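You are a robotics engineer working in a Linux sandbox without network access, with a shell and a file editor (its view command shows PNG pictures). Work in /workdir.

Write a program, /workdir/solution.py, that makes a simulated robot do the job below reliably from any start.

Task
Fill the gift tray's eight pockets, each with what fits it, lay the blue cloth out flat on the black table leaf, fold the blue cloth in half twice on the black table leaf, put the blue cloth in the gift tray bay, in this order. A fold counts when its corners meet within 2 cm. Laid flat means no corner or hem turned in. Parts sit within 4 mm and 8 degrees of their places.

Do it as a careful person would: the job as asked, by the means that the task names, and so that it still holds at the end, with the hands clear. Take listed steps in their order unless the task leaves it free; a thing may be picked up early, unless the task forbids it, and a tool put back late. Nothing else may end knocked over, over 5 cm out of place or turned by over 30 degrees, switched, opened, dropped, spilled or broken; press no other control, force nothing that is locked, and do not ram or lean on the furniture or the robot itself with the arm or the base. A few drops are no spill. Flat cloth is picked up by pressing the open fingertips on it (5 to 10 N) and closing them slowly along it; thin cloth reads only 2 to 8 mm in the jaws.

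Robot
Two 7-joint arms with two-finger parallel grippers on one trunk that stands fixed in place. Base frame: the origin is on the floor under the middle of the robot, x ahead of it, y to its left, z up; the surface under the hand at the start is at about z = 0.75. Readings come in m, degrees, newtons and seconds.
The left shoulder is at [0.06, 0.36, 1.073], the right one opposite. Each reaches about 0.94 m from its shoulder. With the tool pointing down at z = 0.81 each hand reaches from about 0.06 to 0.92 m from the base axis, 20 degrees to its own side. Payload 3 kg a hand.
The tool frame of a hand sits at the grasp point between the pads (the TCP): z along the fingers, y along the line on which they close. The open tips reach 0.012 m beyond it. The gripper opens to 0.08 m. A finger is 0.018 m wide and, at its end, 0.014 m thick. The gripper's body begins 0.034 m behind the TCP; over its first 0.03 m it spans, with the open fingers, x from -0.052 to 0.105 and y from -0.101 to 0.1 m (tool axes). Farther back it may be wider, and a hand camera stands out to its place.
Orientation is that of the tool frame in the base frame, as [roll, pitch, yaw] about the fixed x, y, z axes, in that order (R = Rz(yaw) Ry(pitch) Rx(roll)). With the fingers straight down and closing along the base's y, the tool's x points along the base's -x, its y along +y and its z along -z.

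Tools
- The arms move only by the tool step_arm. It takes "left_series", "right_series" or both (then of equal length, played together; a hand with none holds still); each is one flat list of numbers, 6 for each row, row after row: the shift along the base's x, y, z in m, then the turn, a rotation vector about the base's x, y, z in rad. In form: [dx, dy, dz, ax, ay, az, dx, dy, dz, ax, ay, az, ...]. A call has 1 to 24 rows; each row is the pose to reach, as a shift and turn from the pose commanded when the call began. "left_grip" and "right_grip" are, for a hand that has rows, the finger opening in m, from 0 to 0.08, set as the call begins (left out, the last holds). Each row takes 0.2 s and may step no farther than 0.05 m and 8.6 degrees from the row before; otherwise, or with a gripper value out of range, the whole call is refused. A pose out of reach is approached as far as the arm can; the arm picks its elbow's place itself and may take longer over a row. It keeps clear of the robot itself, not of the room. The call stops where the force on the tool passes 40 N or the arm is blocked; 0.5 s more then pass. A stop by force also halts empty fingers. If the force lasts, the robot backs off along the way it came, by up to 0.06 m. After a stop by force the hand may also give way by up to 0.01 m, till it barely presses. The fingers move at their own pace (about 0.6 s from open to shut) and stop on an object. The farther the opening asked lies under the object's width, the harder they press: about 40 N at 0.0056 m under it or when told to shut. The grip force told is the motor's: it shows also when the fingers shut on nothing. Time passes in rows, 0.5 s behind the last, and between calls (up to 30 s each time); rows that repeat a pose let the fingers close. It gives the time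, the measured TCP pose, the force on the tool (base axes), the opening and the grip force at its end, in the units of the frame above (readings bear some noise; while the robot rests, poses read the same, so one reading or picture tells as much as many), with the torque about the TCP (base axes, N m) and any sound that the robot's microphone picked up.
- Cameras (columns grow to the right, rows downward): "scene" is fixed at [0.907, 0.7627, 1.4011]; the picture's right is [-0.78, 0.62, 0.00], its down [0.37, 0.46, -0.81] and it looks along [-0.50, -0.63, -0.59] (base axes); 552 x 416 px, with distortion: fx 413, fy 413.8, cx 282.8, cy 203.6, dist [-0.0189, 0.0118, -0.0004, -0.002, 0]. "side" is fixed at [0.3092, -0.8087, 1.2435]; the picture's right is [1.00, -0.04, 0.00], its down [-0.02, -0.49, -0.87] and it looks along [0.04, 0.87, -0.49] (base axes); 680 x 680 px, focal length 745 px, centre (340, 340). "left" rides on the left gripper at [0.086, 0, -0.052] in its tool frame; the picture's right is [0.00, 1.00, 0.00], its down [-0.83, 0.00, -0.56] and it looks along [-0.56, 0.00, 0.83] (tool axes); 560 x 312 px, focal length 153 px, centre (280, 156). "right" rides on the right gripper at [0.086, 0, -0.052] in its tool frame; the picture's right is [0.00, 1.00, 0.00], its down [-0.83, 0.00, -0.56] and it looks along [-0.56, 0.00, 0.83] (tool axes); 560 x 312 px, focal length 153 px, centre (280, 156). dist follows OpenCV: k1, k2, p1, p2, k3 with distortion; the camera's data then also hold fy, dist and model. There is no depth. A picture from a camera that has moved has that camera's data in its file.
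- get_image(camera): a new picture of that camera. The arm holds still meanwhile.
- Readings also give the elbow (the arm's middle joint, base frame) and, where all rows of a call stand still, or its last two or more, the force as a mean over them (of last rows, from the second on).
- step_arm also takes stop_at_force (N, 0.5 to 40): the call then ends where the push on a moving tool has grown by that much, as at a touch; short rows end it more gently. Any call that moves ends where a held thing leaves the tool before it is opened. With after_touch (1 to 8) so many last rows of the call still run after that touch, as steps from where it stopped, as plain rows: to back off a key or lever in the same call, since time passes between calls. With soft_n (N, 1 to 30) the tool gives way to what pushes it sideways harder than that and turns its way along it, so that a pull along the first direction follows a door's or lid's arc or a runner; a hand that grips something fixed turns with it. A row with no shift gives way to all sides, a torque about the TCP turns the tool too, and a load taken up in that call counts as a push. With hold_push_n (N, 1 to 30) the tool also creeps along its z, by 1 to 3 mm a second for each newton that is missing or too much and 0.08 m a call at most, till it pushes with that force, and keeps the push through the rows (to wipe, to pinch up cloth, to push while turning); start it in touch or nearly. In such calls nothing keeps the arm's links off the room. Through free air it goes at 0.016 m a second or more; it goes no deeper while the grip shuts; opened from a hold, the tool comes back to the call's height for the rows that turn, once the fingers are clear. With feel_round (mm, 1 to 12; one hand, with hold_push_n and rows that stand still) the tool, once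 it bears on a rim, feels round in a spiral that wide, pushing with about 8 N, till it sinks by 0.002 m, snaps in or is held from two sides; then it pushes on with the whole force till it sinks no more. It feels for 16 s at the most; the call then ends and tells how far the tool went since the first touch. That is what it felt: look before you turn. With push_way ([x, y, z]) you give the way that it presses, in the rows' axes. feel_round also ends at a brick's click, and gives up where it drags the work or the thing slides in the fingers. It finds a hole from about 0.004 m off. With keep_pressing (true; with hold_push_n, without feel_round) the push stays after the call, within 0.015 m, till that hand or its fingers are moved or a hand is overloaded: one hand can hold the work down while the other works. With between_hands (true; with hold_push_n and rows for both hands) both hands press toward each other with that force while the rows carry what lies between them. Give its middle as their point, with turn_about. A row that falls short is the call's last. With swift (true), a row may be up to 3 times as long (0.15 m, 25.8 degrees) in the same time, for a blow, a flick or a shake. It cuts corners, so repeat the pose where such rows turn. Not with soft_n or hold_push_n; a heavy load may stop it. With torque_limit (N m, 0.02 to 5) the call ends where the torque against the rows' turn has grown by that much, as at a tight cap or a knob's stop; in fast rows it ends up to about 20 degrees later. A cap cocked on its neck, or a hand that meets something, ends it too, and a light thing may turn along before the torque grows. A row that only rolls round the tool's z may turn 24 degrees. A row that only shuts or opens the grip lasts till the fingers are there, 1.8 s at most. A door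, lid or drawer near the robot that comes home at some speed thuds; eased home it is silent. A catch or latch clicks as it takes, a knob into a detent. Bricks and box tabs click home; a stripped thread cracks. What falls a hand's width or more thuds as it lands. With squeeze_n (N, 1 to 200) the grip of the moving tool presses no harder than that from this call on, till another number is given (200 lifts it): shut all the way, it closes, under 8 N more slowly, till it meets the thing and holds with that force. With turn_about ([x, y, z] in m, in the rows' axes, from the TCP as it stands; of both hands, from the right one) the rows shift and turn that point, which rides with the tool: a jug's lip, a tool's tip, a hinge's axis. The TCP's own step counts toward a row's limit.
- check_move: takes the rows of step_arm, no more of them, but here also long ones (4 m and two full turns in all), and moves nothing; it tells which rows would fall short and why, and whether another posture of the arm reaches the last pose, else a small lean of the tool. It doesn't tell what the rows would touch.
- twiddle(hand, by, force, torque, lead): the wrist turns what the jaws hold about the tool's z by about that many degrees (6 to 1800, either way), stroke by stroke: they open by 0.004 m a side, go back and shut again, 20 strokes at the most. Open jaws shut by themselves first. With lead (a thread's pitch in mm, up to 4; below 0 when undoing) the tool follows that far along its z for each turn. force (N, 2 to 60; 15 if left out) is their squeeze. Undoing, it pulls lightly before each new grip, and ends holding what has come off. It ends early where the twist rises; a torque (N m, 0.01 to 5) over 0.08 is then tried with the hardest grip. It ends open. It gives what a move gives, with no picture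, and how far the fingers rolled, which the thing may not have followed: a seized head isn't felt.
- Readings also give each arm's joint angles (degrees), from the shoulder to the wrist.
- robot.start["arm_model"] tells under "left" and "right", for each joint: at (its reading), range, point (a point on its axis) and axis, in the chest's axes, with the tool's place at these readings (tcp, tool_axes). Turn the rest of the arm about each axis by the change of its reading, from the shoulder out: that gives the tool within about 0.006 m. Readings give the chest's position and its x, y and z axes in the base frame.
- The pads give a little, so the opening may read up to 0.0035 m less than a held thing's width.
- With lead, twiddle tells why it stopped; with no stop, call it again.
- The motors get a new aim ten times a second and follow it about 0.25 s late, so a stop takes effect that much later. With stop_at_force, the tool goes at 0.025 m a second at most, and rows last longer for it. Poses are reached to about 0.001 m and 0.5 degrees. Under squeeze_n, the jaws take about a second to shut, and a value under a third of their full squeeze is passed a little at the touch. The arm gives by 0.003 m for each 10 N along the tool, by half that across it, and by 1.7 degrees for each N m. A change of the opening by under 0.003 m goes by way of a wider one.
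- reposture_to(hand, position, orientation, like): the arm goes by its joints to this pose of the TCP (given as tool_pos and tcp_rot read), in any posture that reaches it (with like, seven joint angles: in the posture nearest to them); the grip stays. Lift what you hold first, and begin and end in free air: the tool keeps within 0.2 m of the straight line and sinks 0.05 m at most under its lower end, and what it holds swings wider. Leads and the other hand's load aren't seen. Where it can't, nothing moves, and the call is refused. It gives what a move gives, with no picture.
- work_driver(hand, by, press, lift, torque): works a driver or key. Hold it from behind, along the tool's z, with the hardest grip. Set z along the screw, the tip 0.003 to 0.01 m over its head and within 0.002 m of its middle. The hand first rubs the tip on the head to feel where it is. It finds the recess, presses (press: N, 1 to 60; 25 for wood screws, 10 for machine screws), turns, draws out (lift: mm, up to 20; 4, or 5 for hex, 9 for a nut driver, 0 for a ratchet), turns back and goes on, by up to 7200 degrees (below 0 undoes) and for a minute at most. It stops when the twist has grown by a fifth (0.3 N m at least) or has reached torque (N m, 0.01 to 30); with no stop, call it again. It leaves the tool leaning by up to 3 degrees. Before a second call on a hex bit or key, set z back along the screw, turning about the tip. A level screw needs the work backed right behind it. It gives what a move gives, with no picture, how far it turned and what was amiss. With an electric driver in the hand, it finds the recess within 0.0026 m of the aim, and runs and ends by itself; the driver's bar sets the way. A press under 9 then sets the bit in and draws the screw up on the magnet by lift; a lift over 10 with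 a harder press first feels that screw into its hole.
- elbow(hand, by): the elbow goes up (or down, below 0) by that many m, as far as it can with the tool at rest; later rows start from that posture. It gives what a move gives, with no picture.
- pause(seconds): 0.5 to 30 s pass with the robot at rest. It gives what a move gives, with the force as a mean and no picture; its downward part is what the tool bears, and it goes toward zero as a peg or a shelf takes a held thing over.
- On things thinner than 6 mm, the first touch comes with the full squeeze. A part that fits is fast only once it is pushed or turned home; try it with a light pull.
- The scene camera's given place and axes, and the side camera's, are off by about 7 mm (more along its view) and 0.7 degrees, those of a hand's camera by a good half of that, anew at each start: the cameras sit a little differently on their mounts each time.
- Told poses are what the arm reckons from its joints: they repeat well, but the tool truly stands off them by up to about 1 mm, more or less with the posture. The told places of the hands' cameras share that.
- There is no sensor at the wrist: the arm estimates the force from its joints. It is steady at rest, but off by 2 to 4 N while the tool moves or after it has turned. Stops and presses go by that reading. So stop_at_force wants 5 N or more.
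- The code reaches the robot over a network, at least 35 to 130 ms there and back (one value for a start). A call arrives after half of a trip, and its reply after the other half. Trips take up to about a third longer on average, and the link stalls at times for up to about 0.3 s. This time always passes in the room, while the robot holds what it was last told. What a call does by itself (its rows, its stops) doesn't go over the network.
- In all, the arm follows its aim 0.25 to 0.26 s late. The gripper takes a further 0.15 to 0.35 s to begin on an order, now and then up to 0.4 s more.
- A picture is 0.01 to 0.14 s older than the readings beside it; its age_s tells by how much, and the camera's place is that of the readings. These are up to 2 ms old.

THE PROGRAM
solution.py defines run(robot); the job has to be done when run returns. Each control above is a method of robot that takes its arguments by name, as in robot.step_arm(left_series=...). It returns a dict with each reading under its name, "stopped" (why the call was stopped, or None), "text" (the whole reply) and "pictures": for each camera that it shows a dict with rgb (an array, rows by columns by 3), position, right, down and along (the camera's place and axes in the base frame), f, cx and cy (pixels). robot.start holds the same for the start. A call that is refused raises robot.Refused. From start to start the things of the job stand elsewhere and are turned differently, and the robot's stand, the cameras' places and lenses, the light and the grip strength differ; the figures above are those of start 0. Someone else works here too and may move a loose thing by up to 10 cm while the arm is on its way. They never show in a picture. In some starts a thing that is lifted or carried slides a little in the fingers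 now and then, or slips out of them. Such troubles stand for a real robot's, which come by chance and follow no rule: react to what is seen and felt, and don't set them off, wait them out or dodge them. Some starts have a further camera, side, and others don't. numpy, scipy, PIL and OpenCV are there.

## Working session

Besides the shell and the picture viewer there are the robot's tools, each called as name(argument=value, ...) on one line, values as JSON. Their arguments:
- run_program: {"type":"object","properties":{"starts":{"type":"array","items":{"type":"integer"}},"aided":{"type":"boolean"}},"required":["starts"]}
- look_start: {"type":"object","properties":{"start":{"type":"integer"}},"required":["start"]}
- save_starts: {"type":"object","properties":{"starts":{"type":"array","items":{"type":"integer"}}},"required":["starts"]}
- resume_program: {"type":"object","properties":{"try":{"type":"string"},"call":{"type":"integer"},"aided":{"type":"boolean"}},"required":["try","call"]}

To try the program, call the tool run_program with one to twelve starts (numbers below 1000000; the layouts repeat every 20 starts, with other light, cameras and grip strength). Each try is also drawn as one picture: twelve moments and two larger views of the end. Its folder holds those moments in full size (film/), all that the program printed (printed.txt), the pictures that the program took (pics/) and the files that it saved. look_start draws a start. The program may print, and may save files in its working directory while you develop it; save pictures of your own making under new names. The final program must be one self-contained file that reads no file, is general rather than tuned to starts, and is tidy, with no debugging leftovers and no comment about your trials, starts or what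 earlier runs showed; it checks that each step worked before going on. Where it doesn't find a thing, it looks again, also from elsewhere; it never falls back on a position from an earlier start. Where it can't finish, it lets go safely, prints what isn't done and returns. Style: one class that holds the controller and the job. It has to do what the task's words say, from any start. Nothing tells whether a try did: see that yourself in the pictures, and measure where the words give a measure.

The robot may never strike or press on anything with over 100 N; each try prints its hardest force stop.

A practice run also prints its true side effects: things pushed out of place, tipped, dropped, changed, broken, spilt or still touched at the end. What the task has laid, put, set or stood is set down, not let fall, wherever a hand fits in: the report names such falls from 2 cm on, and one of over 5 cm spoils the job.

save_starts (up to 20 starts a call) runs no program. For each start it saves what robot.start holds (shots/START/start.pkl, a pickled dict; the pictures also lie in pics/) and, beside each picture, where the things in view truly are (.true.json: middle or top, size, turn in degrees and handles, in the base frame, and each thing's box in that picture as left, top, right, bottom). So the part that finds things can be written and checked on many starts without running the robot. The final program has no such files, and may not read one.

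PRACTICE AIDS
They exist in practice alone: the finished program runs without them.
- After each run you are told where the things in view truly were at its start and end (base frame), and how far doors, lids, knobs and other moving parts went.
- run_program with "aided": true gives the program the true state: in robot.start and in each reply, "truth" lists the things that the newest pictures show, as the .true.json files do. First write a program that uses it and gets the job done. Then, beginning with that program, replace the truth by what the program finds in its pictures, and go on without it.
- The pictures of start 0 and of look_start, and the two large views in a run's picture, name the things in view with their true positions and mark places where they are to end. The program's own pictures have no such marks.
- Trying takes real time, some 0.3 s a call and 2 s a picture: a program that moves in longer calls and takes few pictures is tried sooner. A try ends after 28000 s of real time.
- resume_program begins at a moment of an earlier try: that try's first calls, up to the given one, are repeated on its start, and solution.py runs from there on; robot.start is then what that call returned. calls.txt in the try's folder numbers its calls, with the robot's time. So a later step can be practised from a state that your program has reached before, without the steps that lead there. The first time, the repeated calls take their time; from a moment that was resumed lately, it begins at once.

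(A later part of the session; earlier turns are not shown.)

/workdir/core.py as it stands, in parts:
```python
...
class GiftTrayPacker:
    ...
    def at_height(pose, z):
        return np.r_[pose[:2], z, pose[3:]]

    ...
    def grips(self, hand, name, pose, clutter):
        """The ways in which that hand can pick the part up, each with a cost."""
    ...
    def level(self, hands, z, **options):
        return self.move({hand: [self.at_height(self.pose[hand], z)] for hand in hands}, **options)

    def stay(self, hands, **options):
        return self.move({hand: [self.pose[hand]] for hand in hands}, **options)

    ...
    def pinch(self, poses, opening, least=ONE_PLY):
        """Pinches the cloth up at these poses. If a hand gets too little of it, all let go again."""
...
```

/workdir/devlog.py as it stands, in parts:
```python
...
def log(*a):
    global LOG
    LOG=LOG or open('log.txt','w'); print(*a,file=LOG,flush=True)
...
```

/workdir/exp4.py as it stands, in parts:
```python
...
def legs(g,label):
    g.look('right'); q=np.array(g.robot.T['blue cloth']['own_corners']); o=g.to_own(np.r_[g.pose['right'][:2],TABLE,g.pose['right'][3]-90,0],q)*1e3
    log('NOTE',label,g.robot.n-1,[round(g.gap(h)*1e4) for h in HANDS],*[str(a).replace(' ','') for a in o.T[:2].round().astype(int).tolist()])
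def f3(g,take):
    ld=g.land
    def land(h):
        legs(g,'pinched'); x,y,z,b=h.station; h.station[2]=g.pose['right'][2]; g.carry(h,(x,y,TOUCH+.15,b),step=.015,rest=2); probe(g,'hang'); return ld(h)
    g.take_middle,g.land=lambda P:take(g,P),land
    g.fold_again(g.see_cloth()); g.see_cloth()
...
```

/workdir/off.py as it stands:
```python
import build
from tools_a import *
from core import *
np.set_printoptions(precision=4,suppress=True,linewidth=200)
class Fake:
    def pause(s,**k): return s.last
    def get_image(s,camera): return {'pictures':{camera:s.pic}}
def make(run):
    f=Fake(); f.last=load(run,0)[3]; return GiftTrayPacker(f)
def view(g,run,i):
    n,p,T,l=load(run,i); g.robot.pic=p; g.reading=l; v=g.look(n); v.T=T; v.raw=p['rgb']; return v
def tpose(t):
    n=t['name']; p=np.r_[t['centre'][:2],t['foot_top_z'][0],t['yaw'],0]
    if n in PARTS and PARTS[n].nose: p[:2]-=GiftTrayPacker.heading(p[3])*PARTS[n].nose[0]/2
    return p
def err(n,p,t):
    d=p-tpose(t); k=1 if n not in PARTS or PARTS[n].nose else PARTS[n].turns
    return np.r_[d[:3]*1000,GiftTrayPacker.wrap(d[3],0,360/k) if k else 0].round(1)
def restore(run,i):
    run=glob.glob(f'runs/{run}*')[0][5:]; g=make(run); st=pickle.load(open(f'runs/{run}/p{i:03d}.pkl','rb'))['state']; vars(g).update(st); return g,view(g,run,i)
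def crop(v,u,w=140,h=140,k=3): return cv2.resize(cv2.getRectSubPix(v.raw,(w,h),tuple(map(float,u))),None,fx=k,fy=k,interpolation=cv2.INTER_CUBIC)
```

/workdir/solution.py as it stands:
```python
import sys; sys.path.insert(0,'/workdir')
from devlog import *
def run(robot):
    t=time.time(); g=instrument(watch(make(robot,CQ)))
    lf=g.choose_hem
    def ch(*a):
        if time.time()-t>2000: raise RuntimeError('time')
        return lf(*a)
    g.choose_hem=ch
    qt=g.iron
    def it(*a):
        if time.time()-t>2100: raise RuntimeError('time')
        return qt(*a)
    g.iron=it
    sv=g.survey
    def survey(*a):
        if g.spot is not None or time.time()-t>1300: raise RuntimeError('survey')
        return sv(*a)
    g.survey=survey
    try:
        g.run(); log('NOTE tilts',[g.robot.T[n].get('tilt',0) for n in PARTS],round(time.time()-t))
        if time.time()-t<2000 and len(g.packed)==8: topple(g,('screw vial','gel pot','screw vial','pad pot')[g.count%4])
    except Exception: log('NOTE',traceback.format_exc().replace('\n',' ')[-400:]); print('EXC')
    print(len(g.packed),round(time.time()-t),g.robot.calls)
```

```bash
cd /workdir && cat src/a_head.py src/g_cloth_see.py src/z_run.py src/c_move.py
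```

```text
"""Packs the gift tray: eight parts into their pockets, then the cloth, folded twice, into the bay.

A hand's pose is (x, y, z, yaw, lean) in m and degrees. At yaw 0 and lean 0 the fingers point
down, close along y, and the hand's camera is on the robot's side; lean turns the hand about the
line on which the fingers close. A thing's pose is (x, y, z of its foot, yaw, pitch).
"""
from contextlib import suppress
from itertools import permutations, product
from types import SimpleNamespace as Record

import cv2
import numpy as np
from scipy import ndimage
from scipy.optimize import least_squares
from scipy.spatial.transform import Rotation

HANDS = ("left", "right")
SIDE = {"left": 1, "right": -1}
OTHER = {"left": "right", "right": "left"}
TABLE = 0.75
TIP = 0.012                   # the fingertips reach this far beyond the TCP
TRAVEL = TABLE + 0.1          # TCP height at which a held part clears all that lies on the leaf
HOVER = np.array([0, 0, 0.04, 0, 0])
GRIP_DEPTH = 0.008            # how far the fingertips reach down a part's sides
LEANS = (0, 8, -8, 16, -16, 24)
LEAF = np.array([0.32, 1.28])
CLOTH = 0.25                  # the side of the square cloth
DIAGONAL = 1.4 * CLOTH
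CORNER_INSET = 0.039          # from a corner of the cloth to its pinch
BLUNT = 0.0085                # a corner that falls short by more than this is turned in
APEX_INSET = 0.018            # from the closed corner of the folded cloth to its grip
TOUCH = TABLE + TIP + 0.002   # TCP height at which the fingertips touch flat cloth
ONE_PLY, TWO_PLIES = 0.0007, 0.00245    # the least that a pleat reads in gently shut jaws
SKIM = 0.02                   # room under the fingertips for cloth that is drawn along
CLEAR = np.array([0.02, 0.04])    # from the work spot to where the cloth has room to turn
ROUNDS = 30                   # drapes and ironings before the cloth is given up
STAND = 0.17                  # x of the front of the robot's stand

# The tray in its own frame: the bay lies toward +y, the foam insert toward -y.
TRAY = np.array([0.186, 0.284])
TRAY_FLOOR, FOAM_TOP, TRAY_RIM = 0.0036, 0.013, 0.016
FOAM_X, FOAM_Y = 0.09, (-0.139, -0.021)
BAY, BAY_Y = np.array([0.176, 0.158]), 0.0585

# The parts in packing order, which keeps the fingers clear of those already packed.
# body: the coloured block or pot that is gripped; edge: its rounding; nose: what stands out from its +x end;
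# turns: in how many ways it fits its pocket (0: round); jaws: the hand's yaws in the tray's frame
# that leave room for the fingers; colour: ranges of hue, saturation, and brightness over the leaf's.
PARTS = {
    "mini driver": Record(body=(0.050, 0.016, 0.016), edge=0.0025, nose=(0.034, 0.003), turns=2,
                          pocket=(-0.042, -0.037), jaws=(0,), colour=((-10, 11), (0.38, 1), (1.2, 2.2))),
    "lens brush": Record(body=(0.046, 0.020, 0.018), edge=0.003, nose=(0.022, 0.015), turns=2,
                         pocket=(0.051, -0.037), jaws=(0,), colour=((41, 66), (0.35, 1), (1.8, 2.8))),
    "hook box": Record(body=(0.040, 0.028, 0.018), edge=0.0002, nose=None, turns=2,
                       pocket=(-0.064, -0.116), jaws=(0, 90), colour=((-60, -5), (0.08, 0.45), (1.6, 3))),
    "wax cube": Record(body=(0.024, 0.024, 0.022), edge=0.0015, nose=None, turns=4,
                       pocket=(-0.018, -0.116), jaws=(0,), colour=((88, 138), (0.25, 1), (1.1, 2))),
    "screw vial": Record(body=(0.022, 0.022, 0.026), edge=0.001, nose=None, turns=0,
                         pocket=(0.068, -0.121), jaws=(0, 90), colour=((0, 360), (0, 0.2), (1.7, 2.4))),
    "pad pot": Record(body=(0.031, 0.031, 0.020), edge=0.001, nose=None, turns=0,
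                      pocket=(0.024, -0.115), jaws=(0,), colour=((20, 42), (0.35, 1), (2.3, 3.3))),
    "gel pot": Record(body=(0.040, 0.040, 0.022), edge=0.001, nose=None, turns=0,
                      pocket=(0.062, -0.079), jaws=(90,), colour=((243, 298), (0.15, 1), (1.3, 2.2))),
    "cleaner bottle": Record(body=(0.066, 0.026, 0.026), edge=0.003, nose=(0.030, 0.02), turns=2,
                             pocket=(-0.036, -0.075), jaws=(0,), colour=((148, 184), (0.22, 1), (1.3, 2.2))),
}
CLOTH_COLOUR = ((190, 226), (0.16, 0.8), (1.2, 2))
TRAY_COLOUR = ((195, 230), (0.2, 1), (0.6, 1))
FOAM_COLOUR = ((0, 360), (0, 0.28), (1.9, 2.8))


class GiftTrayPacker:
    """Drives both arms, reads the hands' cameras and does the job."""

    def __init__(self, robot):
        self.robot = robot
        self.reading = robot.pause(seconds=0.5)
        self.ordered = {hand: self.measured(hand) for hand in HANDS}
        self.pose = {hand: np.r_[self.ordered[hand][0], 0, 0] for hand in HANDS}
        self.mount = {hand: np.zeros(6) for hand in HANDS}
        self.leaf = None
        self.tray = None
        self.spot = None
        self.cloth_at = None
        self.chance = np.random.default_rng(0)
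        self.seen = {}
        self.failed = {name: [] for name in PARTS}
        self.moved = []
        self.packed = set()

    # ------------------------------------------------------------------ seeing the cloth

    def cloth_mask(self, view, spots, z=TABLE + 0.002):
        """The spots that the cloth covers on the leaf, as the view shows it."""
        blue = self.chart(view, view.rgb[..., 2] - view.rgb[..., 0], spots, z)
        sure = self.chart(view, self.likeness(view, CLOTH_COLOUR), spots, z) > 0.5
        tray = self.to_base(self.tray, self.box(*np.outer(TRAY / 2 + 0.002, (-1, 1)), (0, TRAY_RIM)))
        free = self.chart(view, self.shade(view, [tray]), spots, z) < 0.5
        sure &= free & (self.outside(spots, self.leaf, LEAF) < 0)
        if not sure.any():
            return sure
        return self.blob(free & (blue > 0.45 * np.median(blue[sure])), sure)

    @staticmethod
    def blob(mask, zone):
        """The piece of a mask that covers most of the zone, with its holes filled."""
        blobs, count = ndimage.label(ndimage.binary_opening(mask, iterations=2))
        return ndimage.binary_fill_holes(blobs == np.bincount(blobs[zone], minlength=count + 2)[1:].argmax() + 1)

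    def trace(self, mask, spots):
        """The shape in a map of 1 mm cells: its area, middle, outline (anticlockwise) and tips, and the rectangle
        round it: centre, size (the shorter side first) and yaw (of the shorter side)."""
        contour = max(cv2.findContours(mask.astype(np.uint8), cv2.RETR_EXTERNAL, cv2.CHAIN_APPROX_NONE)[0], key=len)
        ring = ndimage.gaussian_filter1d(spots[contour[:, 0, 1], contour[:, 0, 0]], 1, axis=0, mode="wrap")
        outline = self.along(ring, 0.001)[0]
        centre, size, yaw = cv2.minAreaRect((outline * 1000).astype(np.float32))
        return Record(mask=mask, spots=spots, area=mask.sum() * 1e-6, middle=spots[mask].mean(0), outline=outline,
                      tips=self.tips(outline), centre=np.array(centre) / 1000, size=np.sort(size) / 1000,
                      yaw=yaw + 90 * (size[0] > size[1]))

    def tips(self, outline):
        """The points of an outline that may be corners, each with how blunt and crooked it is."""
        ahead, behind = np.roll(outline, -14, 0) - outline, np.roll(outline, 14, 0) - outline
        angles = (self.bearing(behind.T) - self.bearing(ahead.T)) % 360
        tips = []
        for index in np.flatnonzero((angles < 135) & (angles == ndimage.minimum_filter1d(angles, 29, mode="wrap"))):
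            arms = [outline.take(index + way * np.arange(5, 27), 0, mode="wrap") for way in (1, -1)]
            lines = [np.polyfit(np.arange(len(arm)), arm, 1) for arm in arms]
            ways = [slope / np.linalg.norm(slope) for slope, _ in lines]
            angle = (self.bearing(ways[1]) - self.bearing(ways[0])) % 360
            if 25 < angle < 135:
                place = lines[0][1] + ways[0] * np.linalg.solve(np.c_[ways[0], -ways[1]], lines[1][1] - lines[0][1])[0]
                blunt = np.linalg.norm(outline - place, axis=1).min()
                crooked = sum(np.std(arm @ [-way[1], way[0]]) for arm, way in zip(arms, ways))
                inward = self.bearing(ways[0] + ways[1])
                radius = blunt / (1 / np.sin(np.radians(angle / 2)) - 1)
                faults = (angle - 92) / 10, (78 - angle) / 20, (radius - 0.007) / 0.003, (crooked - 0.0005) / 0.0004
                tips.append(Record(index=index, place=place + max(0, blunt - 0.002) * self.heading(inward), angle=angle,
                                   inward=inward, doubt=np.maximum(faults, 0).sum()))
        for outward in (-120, -60, 60, 120):
            index = (outline @ self.heading(outward)).argmax()
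            if all(np.linalg.norm(tip.place - outline[index]) > 0.03 for tip in tips):
                tips.append(Record(index=index, place=outline[index], angle=135, inward=outward + 180, doubt=6))
        return tips

    def corners(self, cloth, ahead):
        """Where the sides of a nearly rectangular cloth meet: ahead right, ahead left, behind left, behind right."""
        lines = []
        for side in self.wrap(cloth.yaw, ahead, 90) + np.arange(-90, 270, 90):
            out, along = self.heading(side), self.heading(side + 90)
            across, depth = (cloth.outline - cloth.centre) @ along, (cloth.outline - cloth.centre) @ out
            own = (depth > depth.max() - 0.025) & (np.abs(across) < across.max() - 0.018)
            slope, level = np.polyfit(across[own], depth[own], 1)
            lines.append(np.r_[out - slope * along, level])
        meetings = np.stack([lines, np.roll(lines, -1, 0)], 1)
        return cloth.centre + np.linalg.solve(meetings[..., :2], meetings[..., 2:])[..., 0]

    def find_tip(self, cloth, place, inward):
        """The tip of the cloth that is most like one expected at that place."""
        return min(cloth.tips, key=lambda tip: (np.linalg.norm(tip.place - place) / 0.015 + min(tip.doubt, 4) / 2
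                                                + abs(self.wrap(tip.inward - inward)) / 30))

    @staticmethod
    def fills(cloth, least, most, share):
        """Whether the cloth's shape is a rectangle of a size between these two."""
        return bool((cloth.size > least).all() and (cloth.size < most).all() and cloth.area > share * cloth.size.prod())

    @staticmethod
    def is_spread(cloth):
        return cloth.area > 0.78 * CLOTH ** 2 and cloth.size[1] < CLOTH + 0.025

    def corner_tips(self, cloth):
        """The ends of a spread cloth along its diagonals, and how far each falls short of where the sides meet."""
        corners = self.corners(cloth, 0)
        ways = self.heading(self.bearing((corners - cloth.middle).T)).T
        short = (corners * ways).sum(1) - (cloth.outline @ ways.T).max(0)
        return corners - (short[:, None] - 0.002) * ways, short

    def is_flat(self, cloth):
        return (cloth.area > 0.94 * CLOTH ** 2 and self.fills(cloth, CLOTH - 0.009, CLOTH + 0.016, 0.92)
                and self.corner_tips(cloth)[1].max() < BLUNT)

    def is_strip(self, cloth):
        return self.fills(cloth, (CLOTH / 2 - 0.01, CLOTH - 0.01), (CLOTH / 2 + 0.01, CLOTH + 0.014), 0.9)

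    def is_square(self, cloth, slack=0.0):
        return self.fills(cloth, CLOTH / 2 - 0.012, CLOTH / 2 + 0.011 + slack, 0.92 - 20 * slack)

    def see_cloth(self):
        """Looks down on the cloth, searching the leaf for it if need be, and returns its shape."""
        self.make_room("right")
        places = [self.cloth_at] + [self.leaf + [0, y] for y in (0, 0.3, -0.3)]
        for _ in range(7):
            if not places:
                break
            place = places.pop(0)
            self.travel({"right": self.lookout("right", place, 0.32)}, grip=0.08, rest=1)
            self.straighten("right")
            spots = self.grid((self.leaf[0], place[1]), (0.5, 0.8), 0.001)
            mask = self.cloth_mask(self.look("right"), spots)
            if mask.sum() > 4000:
                cloth = self.trace(mask, spots)
                self.cloth_at = cloth.middle
                if np.linalg.norm(cloth.middle - place) < 0.06:
                    return cloth
                places.insert(0, cloth.middle)
        raise RuntimeError("the blue cloth was not found")

    # ------------------------------------------------------------------ the job

    def stand_clear(self):
        """Sets down whatever is still held and takes the hands aside."""
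        self.put_back()
        for hand in HANDS:
            if self.reading[hand + "_finger_force"] > 5 and not self.empty(hand):
                self.level([hand], TOUCH, step=0.01, stop_at_force=8)
                self.go(hand, grip=self.gap(hand) + 0.01)
            self.park(hand)

    def run(self):
        steps = [("filling the pockets", (self.find_leaf_and_tray, self.calibrate_right, self.fill_pockets)),
                 ("laying the cloth flat, folding it and putting it in the bay", (self.pack_cloth,)),
                 ("the last look at the pockets", (self.fill_pockets,))]
        try:
            while steps:
                for action in steps[0][1]:
                    action()
                print("Done:", steps.pop(0)[0])
        except (RuntimeError, self.robot.Refused) as trouble:
            print(f"Not done: {'; '.join(name for name, _ in steps)} ({trouble})")
        with suppress(self.robot.Refused):
            self.stand_clear()


def run(robot):
    GiftTrayPacker(robot).run()
    # ------------------------------------------------------------------ motion

    def measured(self, hand):
        return (np.array(self.reading[hand + "_tool_pos"]),
                Rotation.from_euler("xyz", self.reading[hand + "_tcp_rot"], degrees=True))

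    def gap(self, hand):
        return self.reading[hand + "_finger_gap"]

    def empty(self, hand):
        return self.gap(hand) < 0.008

    def move(self, ways, step=0.045, grip=None, rest=0, **options):
        """Takes each hand through its list of poses, all together. Tells whether they arrived."""
        for _ in range(12):
            rows = {hand: [self.pose[hand]] for hand in ways}
            for goals in zip(*ways.values()):
                spans = [goal - rows[hand][-1] for hand, goal in zip(ways, goals)]
                count = max(max(np.linalg.norm(s[:3]) / step, np.linalg.norm(s[3:]) / 7, 1) for s in spans)
                for hand, goal in zip(ways, goals):
                    rows[hand] += list(np.linspace(rows[hand][-1], goal, int(np.ceil(count - 1e-6)) + 1)[1:])
            rows, rest = {hand: poses[1:] + poses[-1:] * rest for hand, poses in rows.items()}, 0
            if not self.send({hand: poses[:24] for hand, poses in rows.items()}, grip, options):
                return False
            ways = {hand: poses[24:] for hand, poses in rows.items()}
            if not any(ways.values()):
                misses = np.array([self.pose[hand] - poses[-1] for hand, poses in rows.items()])
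                return bool((np.abs(misses) < (0.006, 0.006, 0.1 if "hold_push_n" in options else 0.006, 4, 4)).all())
        return False

    def send(self, rows, grip, options):
        """One call of step_arm; keeps track of the pose that the robot counts the next rows from."""
        call, ends = dict(options), {}
        for hand, poses in rows.items():
            place, turn = self.ordered[hand]
            shifts = [np.r_[p[:3] - place, (self.tool_turn(p) * turn.inv()).as_rotvec()] for p in poses]
            call[hand + "_series"] = np.ravel(shifts).tolist()
            ends[hand] = np.array(poses[-1])
            if grip is not None:
                call[hand + "_grip"] = float(grip)
        self.reading = self.robot.step_arm(**call)
        stopped = bool(self.reading["stopped"])
        for hand, end in ends.items():
            place, turn = self.measured(hand)
            if (self.tool_turn(end) * turn.inv()).magnitude() > 0.025:
                yaw, lean, _ = Rotation.from_matrix(turn.as_matrix() * [-1, 1, -1]).as_euler("ZYX", degrees=True)
                end[3:] = self.wrap(yaw, end[3]), lean
            if stopped or "hold_push_n" in options or np.linalg.norm(place - end[:3]) > 0.003:
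                end[:3] = place
            self.pose[hand], self.ordered[hand] = end, (end[:3].copy(), self.tool_turn(end))
        return not stopped

    def go(self, hand, *poses, **options):
        return self.move({hand: poses or [self.pose[hand]]}, **options)

    def travel(self, goals, **options):
        """Up, across around the shoulder, and down to each hand's goal."""
        ways = {}
        for hand, goal in goals.items():
            start, end = (self.at_height(p, max(p[2], TRAVEL)) for p in (self.pose[hand], goal))
            middle = (start + end) / 2
            if np.linalg.norm(end[:2] - start[:2]) > 0.15:
                middle[:2] = self.in_reach(hand, middle[:2])
            ways[hand] = [start, middle, end, goal]
        return self.move(ways, **options)

    def lower(self, hand, goal, **options):
        """Goes down to the goal; an arm that is cramped near its shoulder swings its elbow aside for it."""
        if self.go(hand, goal, **options):
            return True
        if self.reading["stopped"]:
            return False
        self.reading = self.robot.elbow(hand=hand, by=-0.08)
        return self.go(hand, goal, **options)

    def settle(self, hand, goal):
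        """Goes to the pose and takes out what error the joints tell."""
        if not self.lower(hand, goal, step=0.015, rest=1):
            return False
        for _ in range(3):
            place, turn = self.measured(hand)
            error = np.r_[goal[:2] - place[:2], 0, (self.tool_turn(goal) * turn.inv()).as_rotvec(degrees=True)[2], 0]
            if np.linalg.norm(error[:2]) < 0.0004 and abs(error[3]) < 0.25:
                break
            self.go(hand, self.pose[hand] + 0.6 * np.clip(error, -1, 1), step=0.015)
        return True

    def in_reach(self, hand, spot, least=0.32):
        way = spot - self.shoulder(hand)[:2]
        return spot + way * (np.clip(np.linalg.norm(way), least, 0.74) / np.linalg.norm(way) - 1)

    def lookout(self, hand, spot, height, yaw=0.0):
        """A pose from which the camera sees the spot on the table from about that height."""
        point = self.in_reach(hand, np.asarray(spot[:2]) + 0.063 * self.heading(yaw))
        return self.hand_pose(hand, np.r_[point, TABLE + height - 0.078], yaw, 20)

    def straighten(self, hand):
        """Brings the elbow back over the arm if it has drifted aside."""
        joints, pose = self.reading[hand + "_joint angles"], self.pose[hand]
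        if abs(joints[2]) > 25:
            outward = self.bearing(pose[:3] - self.shoulder(hand))
            like = [-SIDE[hand] * outward, 0, 0, joints[3], 0, joints[5], SIDE[hand] * (pose[3] - outward)]
            with suppress(self.robot.Refused):
                self.reading = self.robot.reposture_to(hand=hand, position=pose[:3].tolist(), like=[float(a) for a in like],
                                                       orientation=self.tool_turn(pose).as_euler("xyz", degrees=True).tolist())

    def park(self, hand):
        """Puts the hand aside, with its elbow up."""
        goal = np.array([0.38, 0.58 * SIDE[hand], TABLE + 0.28, 0, 0])
        if np.abs(self.pose[hand] - goal).max() > 0.01 and self.travel({hand: goal}):
            self.straighten(hand)

    def make_room(self, hand):
        self.park(OTHER[hand])
```

```bash
cd /workdir && cat exp4.py | head -200; cat tmp/sol_q4.py; cat devlog.py; cat fs.py
```

```text
from devlog import *
from exp3 import pop,begin
def pr(g,label):
    g.look('right'); t=g.robot.T['blue cloth']; q=np.array(t['own_corners']); m=g.measured('right')[0]
    o=g.to_own(np.r_[m[:2],TABLE,g.pose['right'][3],0],q)*1e3
    log('NOTE',label,g.robot.n-1,round(g.gap('right')*1e4),*[str(a).replace(' ','') for a in o.T.round().astype(int).tolist()],'MAX',round(np.linalg.norm(q[:,None]-q,axis=2).max()*1e3))
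def apex(g,d=.018,op=.06,push=7):
    c=g.see_cloth(); A=g.corners(c,0)[1]; out=g.bearing(A-c.middle)
    ok=g.pinch({'right':np.r_[A-d*g.heading(out),TOUCH,out,0]},op); pr(g,'pin'); g.d=d
    return ok
def ship(g,way=-45,steps=((.2,.2),(.15,.16),(.09,.13),(.045,.08),(.02,.03),(0,.004))):
    p=g.pose['right']; L=.177-g.d
    g.go('right',*[np.r_[p[:2]-b*g.heading(p[3]),TOUCH+z,p[3],0] for b,z in((0,.04),(.03,.12),(.08,.2))],step=.015,rest=2); pr(g,'hang')
    way=g.wrap(g.tray[3]+45,way,90); mid=g.to_base(g.tray,(0,BAY_Y,0))[:2]; end=mid+(.09-g.d)*g.heading(way)
    P=[np.r_[end-b*g.heading(way),TOUCH+TRAY_FLOOR+z,way,0] for b,z in steps]
    g.go('right',P[0]+[0,0,.02,0,0],step=.02,rest=4); g.go('right',*P,step=.015); pr(g,'landed'); g.let_go(['right']); g.see_bay(); pr(g,'bay')
def low(g,z=.035,h0=-75,d=.018,op=.06,x0=-.06):
    c=g.see_cloth(); mid=g.to_base(g.tray,(0,BAY_Y,0))[:2]; out=g.bearing(g.corners(c,0)[1]-c.middle)
    c=g.slide(c,(c.middle,0),(np.r_[mid[0]+x0,g.tray_corners()[:,1].max()+.11],h0-out))
    A=g.corners(c,h0-45)[1]; out=g.bearing(A-c.middle)
    if not g.pinch({'right':np.r_[A-d*g.heading(out),TOUCH,out,0]},op): return
    pr(g,'pin'); way=g.wrap(g.tray[3]+45,-45,90); end=mid+(.092-d)*g.heading(way); p=g.pose['right']
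    g.go('right',g.at_height(p,TOUCH+z),np.r_[mid+[-.025,0],TOUCH+z,-60,0],step=.012); pr(g,'mid')
    g.go('right',np.r_[end-[.04,-.01],TOUCH+.02,way,0],np.r_[end,TOUCH+TRAY_FLOOR+.004,way,0],step=.012); pr(g,'landed'); g.let_go(['right']); g.see_bay()
def old(g,push=0,**k):
    c=g.see_cloth(); g.take_folded(c,push); pr(g,'pin')
    lo=g.lower
    def l(*a,**kw): r=lo(*a,**kw); pr(g,'way'); return r
    g.lower=l; g.tow(); g.let_go(['right']); g.see_bay()
def f2(g,op,seq,up,push=7,off=0,crease=False):
    """seq: list of (hands, gap)"""
    def take(P):
        P={h:p+np.r_[off*g.heading(P['right'][3]-90),0,0,0] for h,p in P.items()}
        assert g.press(P,op,push)
        for hs,gap in seq:
            g.stay([h for h in HANDS if h[0] in hs],rest=1,hold_push_n=push,grip=gap,squeeze_n=200)
        probe(g,'ridge')
        if up: g.level(HANDS,TOUCH+up,step=.004)
        return g.nip(HANDS)
    ld=g.land
    def land(h):
        probe(g,'pinched'); x,y,z,b=h.station; h.station[2]=g.pose['right'][2]; g.carry(h,(x,y,TOUCH+.15,b),step=.015,rest=2); probe(g,'hang'); return ld(h)
    g.take_middle,g.land=take,land
    g.fold_again(g.see_cloth()); g.see_cloth()
def legs(g,label):
    g.look('right'); q=np.array(g.robot.T['blue cloth']['own_corners']); o=g.to_own(np.r_[g.pose['right'][:2],TABLE,g.pose['right'][3]-90,0],q)*1e3
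    log('NOTE',label,g.robot.n-1,[round(g.gap(h)*1e4) for h in HANDS],*[str(a).replace(' ','') for a in o.T[:2].round().astype(int).tolist()])
def f3(g,take):
    ld=g.land
    def land(h):
        legs(g,'pinched'); x,y,z,b=h.station; h.station[2]=g.pose['right'][2]; g.carry(h,(x,y,TOUCH+.15,b),step=.015,rest=2); probe(g,'hang'); return ld(h)
    g.take_middle,g.land=lambda P:take(g,P),land
    g.fold_again(g.see_cloth()); g.see_cloth()
def tent(g,P,op=.035,ups=((0,0),(.012,0),(.025,0),(.025,-15),(.01,0)),z=.005):
    g.pinch({'left':P['left']},op); g.go('right',g.at_height(P['right'],TOUCH+.012),grip=.07)
    for u,l in ups:
        g.go('left',g.at_height(P['left'],TOUCH+.002+u)+[0,0,0,0,l],step=.005,rest=1); legs(g,f'up{u}')
    g.level(['right'],TOUCH+z,step=.004); return g.nip(['right'])
def tent2(g,P,op=.035,ups=(.027,.012),z=.005,wide=.07):
    if not g.pinch({'left':P['left']},op): return False
    g.go('right',g.at_height(P['right'],TOUCH+.012),grip=wide)
    g.go('left',*[g.at_height(P['left'],TOUCH+u) for u in ups],step=.005,rest=1)
    g.level(['right'],TOUCH+z,step=.004); return g.nip(['right'])
def f4(g,crease=True,**k):
    ld=g.land; H=[]
    def land(h):
        H.append(h); legs(g,'pinched'); x,y,z,b=h.station; g.carry(h,(x,y,TOUCH+.15,b),step=.015,rest=2); probe(g,'hang'); r=ld(h); probe(g,'landed'); return r
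    g.take_middle,g.land=lambda P:tent2(g,P,**k),land
    lg=g.let_go
    if crease: g.let_go=lambda hs:g.press_crease(H[0])
    g.fold_again(g.see_cloth()); g.let_go=lg; return g.see_cloth()
def f5(g,steps=((.06,.06),(.04,.045),(.02,.035),(0,.025)),rel=lambda g,h:g.let_go(HANDS),**k):
    strip=g.see_cloth(); corners=g.corners(strip,-45); bearing=g.bearing(corners[0]-corners[3])+90
    middle=corners[::3].mean(0)+.06*g.heading(bearing)
    h=Record(hands=HANDS,span=.102,lean=-16,hang=.11,low=.008,station=np.r_[middle,TOUCH,bearing])
    assert tent2(g,g.line_up(h,.04),**{'ups':(.018,),'z':.008,**k})
    end=np.array([max(g.spot[0]+.06,STAND+.27),g.spot[1]-.05])
    g.swing_down(h,g.slope(h,end,90)[:4]); probe(g,'s')
    for back,z in steps: g.carry(h,np.r_[end-[back,0],TOUCH+z,90]); probe(g,'s')
    rel(g,h); h.span=.24; g.carry(h,g.at_height(h.station,TRAVEL)); return g.see_cloth()
def hold2(g,**k):
    strip=g.see_cloth(); corners=g.corners(strip,-45); bearing=g.bearing(corners[0]-corners[3])+90
    middle=corners[::3].mean(0)+.06*g.heading(bearing)
    h=Record(hands=HANDS,span=.102,lean=-16,hang=.11,low=.008,station=np.r_[middle,TOUCH,bearing])
    assert tent2(g,g.line_up(h,.04),**{'ups':(.018,),'z':.008,**k}); g.lift(h); return h
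S0=((.22,.145),(.21,.122),(.13,.1),(.09,.08),(.03,.02),(0,.012))
def lands(g,h,label,steps=S0,tilt=0,way=0,step=.02):
    end=np.array([max(g.spot[0]+.06,STAND+.27),g.spot[1]]); ab=g.abreast
    st=[np.r_[end-b*g.heading(way),TOUCH+z,90] for b,z in steps]
    g.carry(h,g.at_height(h.station,TOUCH+.16),g.at_height(st[0],TOUCH+.16),rest=4)
    def ab2(hh,s):
        P=ab(hh,s); t=tilt*np.clip((s[2]-TOUCH-.012)/.04,0,1)
        for k in P: P[k][2]+=t/2*SIDE[k]
        return P
    g.abreast=ab2; g.carry(h,*st,step=step); g.abreast=ab; probe(g,label)
import sys; sys.path.insert(0,'/workdir')
from exp4 import *
def run(robot):
    line=pop(); log('NOTE',line); run,code=line.split(' ',1); g=begin(robot,run)
    try: exec(code,{**globals(),'g':g})
    except Exception: log('NOTE',traceback.format_exc().replace('\n',' ')[-400:]); print('EXC')
import pickle, time, numpy as np, functools, traceback
import core
from core import *
np.set_printoptions(precision=4,suppress=True,linewidth=200)
LOG=None
def log(*a):
    global LOG
    LOG=LOG or open('log.txt','w'); print(*a,file=LOG,flush=True)
def short(x):
    if isinstance(x,Record): return f'v{x.n}' if hasattr(x,'rgb') else 'cloth' if hasattr(x,'outline') else '{'+', '.join(f'{k}={short(v)}' for k,v in vars(x).items())+'}'
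    if isinstance(x,np.ndarray): return str(np.round(x,4).tolist()) if x.size<13 else f'arr{x.shape}'
    if isinstance(x,(list,tuple)): return '('+', '.join(map(short,x[:8]))+')'
    if isinstance(x,dict): return '{'+', '.join(f'{k}:{short(v)}' for k,v in x.items())+'}'
    if isinstance(x,(float,np.floating)): return f'{x:.4g}'
    return str(x)
class Spy:
    def __init__(s,r): s.r=r; s.n=0; s.calls=0; s.last={}; s.T={t['name']:t for t in r.start.get('truth',[])}; s.g=None; s.Refused=r.Refused; s.start=r.start
    def __getattr__(s,k):
        f=getattr(s.r,k)
        def call(**a):
            r=f(**a); s.calls+=1
            if k=='get_image':
                s.T.update({t['name']:t for t in r.get('truth',[])})
                pickle.dump({**r,'last':s.last,'state':s.g and {k:v for k,v in vars(s.g).items() if k in('mount','leaf','tray','packed','pose','spot')}},open(f'p{s.n:03d}.pkl','wb')); s.n+=1
            elif 'left_tool_pos' in r:
                s.last={k:v for k,v in r.items() if k not in('truth','text','pictures')}
                hs=[h for h in HANDS if h+'_series' in a or a.get('hand')==h]
                log('      .',s.calls,r['clock'],*[f"{h[0]} {r[h+'_tool_pos']} F{r[h+'_force']} g{r[h+'_finger_gap']}" for h in hs],{k:v for k,v in a.items() if 'series' not in k} or '',('STOP '+str(r['stopped'])) if r['stopped'] else '',' '.join(l for l in r['text'].split('\n') if 'short' in l or 'reach' in l)[:300],{k:v for k,v in r.items() if not k.startswith(('left','right','chest')) and k not in('text','truth','pictures','clock','stopped')} or '')
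            return r
        return call
QUIET='wrap heading bearing axes tool_turn to_base to_own at_height box shoulder hand_pose strain measured gap move send go travel settle in_reach lookout park make_room look camera project shade likeness bare grid chart outside contrast body nose solids along part_outline tray_outline find_edges fit near_bottle seat holding_pose grip_strain clutter grips seats carried run unit'.split()
def make(robot,quiet=()):
    spy=Spy(robot); g=GiftTrayPacker(spy); spy.g=g; g.depth=0
    look=g.look
    def lk(h): v=look(h); v.n=spy.n-1; return v
    g.look=lk
    def wrapf(k,f):
        def w(*a,**kw):
            g.depth+=1
            try: r=f(*a,**kw)
            finally: g.depth-=1
            if not(k=='spot_part' and r[1]<0.3): log(' '*g.depth+k,short(a),'->',short(r),f'@{spy.calls}')
            return r
        return w
    for k in dir(GiftTrayPacker):
        if k[0]!='_' and k.islower() and k not in QUIET and k not in quiet: setattr(g,k,wrapf(k,getattr(g,k)))
    return g
def resume(robot,run,**k):
    import glob
    g=make(robot,quiet=CQ); f=sorted(glob.glob(f'/workdir/runs/{run}*/p[0-9]*.pkl'))[-1]; d=pickle.load(open(f,'rb')); st=d['state']
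    for key in('mount','leaf','tray'): setattr(g,key,st[key])
    g.packed=set(PARTS); g.cloth_at=g.leaf.copy()
    for h in HANDS:
        p,R=g.measured(h); y,l,_=Rotation.from_matrix(R.as_matrix()*[-1,1,-1]).as_euler('ZYX',degrees=True); g.pose[h]=g.hand_pose(h,p,y,l)
    return watch(g)
CQ='stay level tips trace cloth_mask has_cloth abreast fills corner_pose lift slope is_spread way_in blob bay towing_pose tray_corners'.split()
def watch(g):
    see=g.see_cloth
    def sc(label=''):
        c=see(); t=g.robot.T.get('blue cloth')
        if t:
            q=np.array(t['own_corners']); c.Q=q[:,:2]; I=lambda a:str((np.array(a)*1e3).round().astype(int).tolist()).replace(' ','')
            kind='FLAT' if GiftTrayPacker.is_flat(g,c) else 'STRIP' if GiftTrayPacker.is_strip(g,c) else 'SQUARE' if GiftTrayPacker.is_square(g,c) else '?'
            D=np.linalg.norm(q[:,None]-q,axis=2); sides=D[range(4),[1,2,3,0]]
            if D.max()<.05: o=q-q.mean(0); x=['s',I(o[:,0]),'t',I(o[:,1]),'z',I(q[:,2]-.75),'MAX',I(D.max())]
            elif np.sort(sides)[1]<.03 and c.size[1]>.22:
                y=g.wrap(c.yaw,45,180); o=g.to_own(np.r_[c.centre,.75,y,0],q); x=['s',I(o[:,0]),'t',I(o[:,1]),'z',I(o[:,2])]
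            else: x=[I(sides),I([D[0,2],D[1,3],q[:,2].max()-.75]),*[f"{np.linalg.norm(c.Q-p.place,axis=1).argmin() if np.linalg.norm(c.Q-p.place,axis=1).min()<.012 else '-'}:{p.doubt:.1f}" for p in c.tips if p.doubt<5]]
            log('see' if getattr(g,'quiet_see',0) else 'SEE',g.robot.n-1,label+kind,f'@{g.robot.calls}',t['lies_open'],round(c.area/.0625,2) if c.area>.02 else f'a{c.area*1e4:.0f}',I(c.size),round(c.area/c.size.prod(),2),f"z{(t['top_z']-.75)*1e3:.0f}",*x)
        return c
    g.see_cloth=sc
    ch=g.choose_hem
    def choose(c,last):
        l,r=ch(c,last); N=lambda p:np.linalg.norm(c.Q-p.place,axis=1).argmin() if np.linalg.norm(c.Q-p.place,axis=1).min()<.012 else '-'
        if hasattr(c,'Q'): log('NOTE hem',N(l),N(r))
        return l,r
    g.choose_hem=choose
    th=g.take_hem
    def take(*a):
        g.quiet_see=True; h=th(*a); g.quiet_see=False
        if h: log('NOTE held',round(h.span,3),[g.gap(x) for x in HANDS],f'@{g.robot.calls}')
        return h
    g.take_hem=take
    ir=g.iron
    def iron(c):
        log('NOTE iron'); return ir(c)
    g.iron=iron
    qt=g.quarter_turn
    def q(*a): log('NOTE quarter'); return qt(*a)
    g.quarter_turn=q
    for k in 'fold_once fold_again take_folded'.split():
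        def w(*a,f=getattr(g,k),k=k,**kw): log('NOTE',k); return f(*a,**kw)
        setattr(g,k,w)
    for k in 'pinch take_hem carry find_tip'.split():
        def w(*a,f=getattr(g,k),k=k,**kw):
            r=f(*a,**kw)
            if not r and not(k=='carry' and (a[0].span==.24 or 'stop_at_force' in kw or kw.get('step')==.008)): log('NOTE no',k,f'@{g.robot.calls}',[g.gap(h) for h in HANDS],(g.reading['stopped'] or g.reading['text'].replace('\n',' '))[:120] if k=='carry' else '')
            return r
        setattr(g,k,w)
    return g

def probe(g,label,cams=('right',)):
    for cam in cams: g.look(cam)
    t=g.robot.T['blue cloth']; q=np.array(t['own_corners']); hs=[h for h in HANDS if g.gap(h)<.015] or ['right']
    m=np.mean([g.measured(h)[0] for h in hs],0); o=g.to_own(np.r_[m[:2],TABLE,g.pose['right'][3]-90,0],q)*1e3
    log('NOTE',label,g.robot.n-1,f'@{g.robot.calls}',[round(g.gap(h)*1e4) for h in hs],*[str(a).replace(' ','') for a in o.T.round().astype(int).tolist()],round((m[2]-TOUCH)*1e3))
def instrument(g):
    import os
    ld,lg,nip,br=g.land,g.let_go,g.nip,g.brush; H=[]
    def land(h):
        log('NOTE gaps',[round(g.gap(h)*1e4) for h in HANDS])
        probe(g,'pinched'); x,y,z,b=h.station; g.carry(h,(x,y,TOUCH+.15,b),step=.015,rest=2); probe(g,'hang'); r=ld(h); probe(g,'landed'); H[:]=[h]*r; return r
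    def let(hs):
        if not H or len(hs)<2: return lg(hs)
        h=H.pop(); g.count+=1; v='AB'[g.count%2]; log('NOTE variant',v)
        return lg(hs) if v=='A' else g.press_crease(h)
    def np_(hs):
        if g.gap('left')<.014: probe(g,'ridge')
        return nip(hs)
    def brush(*c): log('NOTE brush'); return br(*c)
    g.brush=brush; g.count=os.urandom(1)[0]
    tf,sb,blob=g.take_folded,g.settle_in_bay,g.blob
    def tfo(*c):
        h=tf(*c); log('NOTE apex',round(g.gap('right')*1e4)); return h
    def bl(m,z):
        r=blob(m,z)
        if r.shape==g.grid((0,0),(.36,.5),.001).shape[:2] and r.sum()>4000:
            S=g.grid(g.bay(),(.36,.5),.001); c=g.trace(r,S)
            t=g.robot.T['blue cloth']; q=np.array(t['own_corners']); D=np.linalg.norm(q[:,None]-q,axis=2).max()
            log('NOTE bay',g.robot.n-1,f'@{g.robot.calls}',((g.to_own(g.tray,t['centre'])-[0,BAY_Y,0])*1e3).round()[:2],f'y{g.wrap(c.yaw-g.tray[3],0,90):.0f}',(c.size*1e3).round(),f'a{c.area*1e4:.0f} in{100*np.mean(g.outside(S[r],g.bay(),BAY,g.tray[3])<.003):.0f}','MAX',round(D*1e3),'x')
        return r
    g.take_folded,g.blob=tfo,bl
    return g

def topple(g,name):
    w,_,h=PARTS[name].body; H='right'; spot=g.free_spot(H); grip=Record(hand=H,turn=PARTS[name].jaws[0],lean=0,width=w)
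    p=g.holding_pose(H,name,g.seat(name),grip); p[3]=g.wrap(p[3],20,180)
    g.travel({H:p+HOVER/2},grip=w+.006); g.lower(H,p,step=.005,stop_at_force=8); g.go(H,grip=0,squeeze_n=200)
    q=np.r_[spot,p[2]-TRAY_FLOOR,0,0]; g.travel({H:q+HOVER/2}); g.go(H,q,step=.005); g.go(H,grip=w+.016)
    y=g.count%120-30; q=np.r_[spot,TABLE+.018,y,43]; g.travel({H:q+HOVER}); g.go(H,q,step=.005,stop_at_force=8); g.go(H,grip=0)
    q=np.r_[spot,TABLE+np.hypot(w,h)/2+.004,y,-25]; g.travel({H:q+HOVER/2}); g.go(H,q,step=.004,stop_at_force=6); g.go(H,grip=w+.006,rest=4); g.level([H],TRAVEL)
    g.packed.discard(name); g.seen[name]=np.r_[spot,TABLE,0,0]; g.failed[name]=[]
    def tilt(l): g.look(H); log('NOTE',l,name[:3],g.robot.T[name].get('tilt'),g.robot.n-1,f'@{g.robot.calls}')
    tilt('toppled'); su,le,pk=g.stand_up,g.lettering,g.pack; n=[]
    g.stand_up=lambda *a:(su(*a),tilt('stood'))[0]
    def let(*a): r=le(*a); log('NOTE print',round(float(r),3)); return r
    def pack(x):
        n.append(1)
        if len(n)>4: raise RuntimeError('topple')
        pk(x)
    g.lettering,g.pack=let,pack; g.fill_pockets()
import sys,glob,re
for d in sorted(glob.glob(f'runs/{sys.argv[1]}*')):
    out=[]; pre=''
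    for l in open(d+'/log.txt'):
        if not l.startswith(('SEE','NOTE')): continue
        l=l.strip()
        if 'NOTE hem' in l: pre+='D'; continue
        if 'NOTE brush' in l: pre+='b'; continue
        if 'NOTE quarter' in l: pre+='q'; continue
        if 'NOTE no ' in l and pre: pre+='('+l[8]+l.split()[3]+')'; continue
        if 'NOTE iron' in l: pre+='i'; continue
        if re.match('NOTE (fold_|take_folded|held|up25)',l) and len(sys.argv)<3 or re.match('NOTE (fold_|take_folded|held)',l): continue
        l=re.sub(r'^(NOTE|SEE) ','',l); l=re.sub(r' [0-3-]:\d\.\d','',l); w=l.split()
        if w[1]=='?' and 'MAX' not in l and ' t ' not in l and pre: pre+=w[4].lstrip('0'); continue
        if w[1]=='FLAT': pre=re.sub(r'F\[[0-9,]*\]$','F',pre)+'F'+w[-1]; continue
        if pre: out.append('\n  '+pre); pre=''
        if w[1]=='STRIP': l=f'{w[0]}{w[2]} '+' '.join(w[8:12])
        elif w[0] in('pinched','regrip','up25','landed'): l=f'{w[0][:3]}{w[1]} '+w[-4]
        elif w[0]=='ridge': l='r'+w[1]
        elif w[0]=='hang': l='hang'+w[-2]
        elif w[0]=='variant': l='v'+w[1]
        elif w[0]=='bay': l=re.sub(r' +',' ',' '.join(w[:-1])).replace('.','')
        elif w[1] in('SQUARE','?'): l=f'{w[0]}{w[2]} {w[1][0]}{w[5]} {w[7]} '+re.sub(r' z \[.*\]','',' '.join(w[8:]))
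        if w[0]=='bay' and not out: continue
        out.append(l[:130])
    print('==',d[5:],' | '.join(out),pre)
```

```bash
cd /workdir && cat >> exp4.py <<'EOF'
def two(g,grips,rest=1,**o):
    """stay with a different grip for each hand"""
    sa=g.robot.step_arm
    g.robot.__dict__['step_arm']=lambda **a: sa(**{**a,**{h+'_grip':float(v) for h,v in grips.items()}})
    try: return g.stay(list(grips),rest=rest,**o)
    finally: del g.robot.__dict__['step_arm']
def push(g,hs,f=7):
    g.level(hs,TOUCH+.006,step=.005,stop_at_force=10)
    for _ in range(3):
        g.stay(hs,rest=3,hold_push_n=f)
        if all(abs(g.reading[h+'_force'][2]-f)<3 for h in hs): break
def tA(g,P,lift=.025,wide=.07,mid=.035,up=.007,f=7):
    if not g.pinch({'left':P['left']},.035): return False
    g.go('right',g.at_height(P['right'],TOUCH+.016),grip=wide); legs(g,'left')
    g.level(['left'],TOUCH+lift,step=.005,rest=1); g.level(['left'],TOUCH+min(lift,.016),step=.005); legs(g,'tent')
    push(g,['right'],f); legs(g,'pressed')
    g.stay(['right'],rest=1,hold_push_n=f,grip=mid,squeeze_n=200); legs(g,'mid')
    if up: g.level(['right'],TOUCH+up,step=.004)
    g.stay(['right'],grip=0,squeeze_n=7.5); log('NOTE gentle',g.gap('right')); return g.nip(['right'])
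def tB(g,P,op=.035,wide=.08,mid=.045,lift=0,mid2=0,up=.007,f=7):
    g.level(HANDS,TOUCH+.03); two(g,{'left':op,'right':wide}); push(g,HANDS,f)
    two(g,{'left':0,'right':mid},hold_push_n=f,squeeze_n=7.5); legs(g,'both')
    g.stay(['left'],rest=1,hold_push_n=4,grip=0,squeeze_n=30)
    if lift: g.level(['left'],TOUCH+lift,step=.005)
    if mid2: g.stay(['right'],rest=1,hold_push_n=f,grip=mid2,squeeze_n=200); legs(g,'mid2')
    if up: g.level(['right'],TOUCH+up,step=.004)
    g.stay(['right'],grip=0,squeeze_n=7.5); log('NOTE gentle',g.gap('right')); return g.nip(['right'])
EOF
cp tmp/sol_q4.py solution.py; ls runs | grep 109_start185; cat exp3.py | sed -n 1,25p | cut -c1-200
cat > tmp/queue.txt <<'EOF'
109_start185 f3(g,tA)
109_start185 f3(g,tB)
EOF
cat tmp/plies.py; python3 tmp/plies.py 2>&1 | tail -40 | cut -c1-170
```

```text
109_start185
from devlog import *
def pop():
    L=open('/workdir/tmp/queue.txt').read().strip().split('\n'); open('/workdir/tmp/queue.txt','w').write('\n'.join(L[1:])+'\n'); return L[0]
def begin(robot,run):
    g=resume(robot,run); g.choose_spot(); return g
def pinch2(g,poses,op,f=7,s1=7.5,s2=30,f2=4):
    assert g.press(poses,op,f)
    g.stay(poses,rest=1,hold_push_n=f,grip=0,squeeze_n=s1); a=[g.gap(h) for h in poses]
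    g.stay(poses,rest=1,hold_push_n=f2,grip=0,squeeze_n=s2); log('NOTE gaps',a)
    return True
def fold2(g,op=.062,inset=.06,span=.102,off=0,stretch=0,side=False,pre=None,how=pinch2,**k):
    strip=g.see_cloth()
    corners=g.corners(strip,-45); bearing=g.bearing(corners[0]-corners[3])+90
    middle=corners[::3].mean(0)+inset*g.heading(bearing)+off*g.heading(bearing-90)
    hold=Record(hands=HANDS,span=span,lean=-16,hang=.1,low=.008,station=np.r_[middle,TOUCH,bearing])
    for ins,o in pre or ():
        R=['right']; pinch2(g,{'right':np.r_[middle+(ins-inset)*g.heading(bearing),TOUCH,bearing,0]},o); probe(g,'pre')
        g.let_go(R); probe(g,'rel')
    g.pinch=lambda p,o,t:how(g,p,o,**k)
    g.take_crease(hold,op,TWO_PLIES); probe(g,'pinched')
    x,y,z,b=hold.station
    g.lift(hold); g.carry(hold,(x,y,TOUCH+.15,b),rest=4); probe(g,'hang')
    if side: g.robot.get_image(camera='side')
    g.land(hold); probe(g,'landed'); g.let_go(HANDS); hold.span=.24; g.carry(hold,g.at_height(hold.station,TRAVEL))
    return g.see_cloth()
import sys; sys.path.insert(0,'/workdir')
from off import *
import re
for d in sorted(glob.glob('runs/10[78]*')+glob.glob('runs/098*')):
    L=[l.split() for l in open(d+'/log.txt') if l.startswith('SEE')]
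    for k in range(2,len(L)):
        if L[k][2]=='SQUARE' and L[k-1][2]=='STRIP':
            Q=[]
            for j in (k-2,k-1,k):
                g,v=restore(d[5:],int(L[j][1])); q=np.array(v.T['blue cloth']['own_corners'])
                S=g.grid((g.leaf[0],q[:,1].mean()),(.5,.8),.001); c=g.trace(g.cloth_mask(v,S),S); Q.append((q,c))
            (q0,c0),(q1,c1),(q2,c2)=Q
            o1=g.to_own(np.r_[c1.centre,.75,g.wrap(c1.yaw,45,180),0],q1)*1e3
            # flat: far(+x) = ends on the bottom or top; left/right
            lab=[('F' if p[0]>c0.centre[0] else 'N')+('L' if p[1]>c0.centre[1] else 'R') for p in q0]
            y=g.wrap(c2.yaw,10,90); o2=g.to_own(np.r_[q2.mean(0)[:2],.75,y,0],q2)*1e3
            if len(set(lab))<4: continue
            order=[lab.index(x) for x in ('FL','NL','NR','FR')]
            print(d[5:8],d[-3:],f'y{y:3.0f}',(c2.size*1e3).round(),' | '.join(f"{lab[i]}{i} z{o1[i,2]:2.0f} {o1[i,0]:3.0f} {abs(o1[i,1]):3.0f}>{o2[i,0]:3.0f},{o2[i,1]:3.0f},{o2[i,2]:2.0f}" for i in order),round(np.linalg.norm(q2[:,None]-q2,axis=2).max()*1e3))
107 142 y  3 [129. 131.] FL0 z 1 -58 121> -1,  1, 1 | NL1 z10 -61 121> -3,  1,10 | NR2 z 2 -62 124>  7, -5, 2 | FR3 z 2 -61 122> -3,  4, 1 14
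107 143 y  1 [129. 133.] FL0 z 1 -58 123> -6, -0, 2 | NL1 z 3 -56 119> -0, -0, 5 | NR2 z 1 -61 125> 10, -4, 4 | FR3 z 1 -59 122> -4,  5, 1 17
107 145 y  1 [130. 131.] FL0 z 1 -59 125> -5,  0, 1 | NL1 z 3 -60 124> -2,  0, 3 | NR2 z 1 -60 122>  8, -4, 2 | FR3 z 1 -57 122> -0,  4, 1 14
107 151 y  1 [128. 130.] FL1 z 1 -57 124> -6,  2, 2 | NL2 z 2 -62 125> -4, -3, 4 | NR3 z 1 -62 120>  9, -2, 1 | FR0 z 1 -57 123>  0,  3, 1 15
107 153 y  1 [131. 131.] FL0 z 1 -62 125> -5, -0, 1 | NL1 z 3 -64 123> -4,  1, 4 | NR2 z 4 -62 123>  9, -4, 1 | FR3 z 1 -59 123> -1,  4, 1 15
107 156 y  1 [129. 134.] FL0 z 1 -58 123> -6,  2, 6 | NL1 z 3 -63 120>  2, -1, 8 | NR2 z 6 -59 126>  8, -4, 5 | FR3 z 2 -62 125> -5,  4, 1 16
108 160 y 31 [127. 129.] FL1 z 1 -57 125> -8,  1, 1 | NL2 z 1 -57 123> -3, -1, 2 | NR3 z 8 -63 119> 15, -4, 1 | FR0 z 3 -60 121> -4,  4, 1 23
108 162 y  0 [128. 129.] FL2 z 3 -61 124> -6, -0, 4 | NL3 z 3 -62 122> -4, -0, 5 | NR0 z 4 -62 123>  8, -3, 1 | FR1 z 1 -60 123>  1,  3, 2 14
108 166 y  2 [128. 130.] FL2 z13 -50 121> -6,  3, 6 | NL3 z12 -64 119> -2, -2, 6 | NR0 z 1 -62 125>  9, -5, 1 | FR1 z 1 -59 123> -2,  5, 2 18
108 168 y  2 [128. 130.] FL1 z 1 -57 119> -2,  1, 2 | NL2 z 1 -61 118> -2, -1, 2 | NR3 z 9 -56 124>  8, -3, 1 | FR0 z 1 -57 125> -3,  2, 1 12
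108 169 y -1 [127. 128.] FL3 z 1 -57 116> -3,  4, 3 | NL0 z15 -55 120> -2, -3,18 | NR1 z 1 -59 125>  6, -2, 3 | FR2 z 1 -57 126> -2,  2, 3 17
108 170 y  1 [127. 129.] FL2 z 1 -57 120> -8, -5, 3 | NL3 z 2 -46 105> 10, 16, 5 | NR0 z 1 -63 123>  7,-11, 1 | FR1 z 1 -58 125> -9, -0, 2 28
108 172 y  1 [131. 134.] FL0 z 2 -57 127> -7,  1, 8 | NL1 z 5 -63 120> -3, -1,12 | NR2 z 5 -58 119> 15, -9, 6 | FR3 z 1 -56 119> -5,  8, 7 27
108 174 y  1 [128. 130.] FL0 z 1 -58 123> -3,  1, 1 | NL1 z 6 -61 122> -2,  0, 7 | NR2 z 6 -63 121>  7, -4, 3 | FR3 z 3 -60 123> -1,  2, 1 12
```

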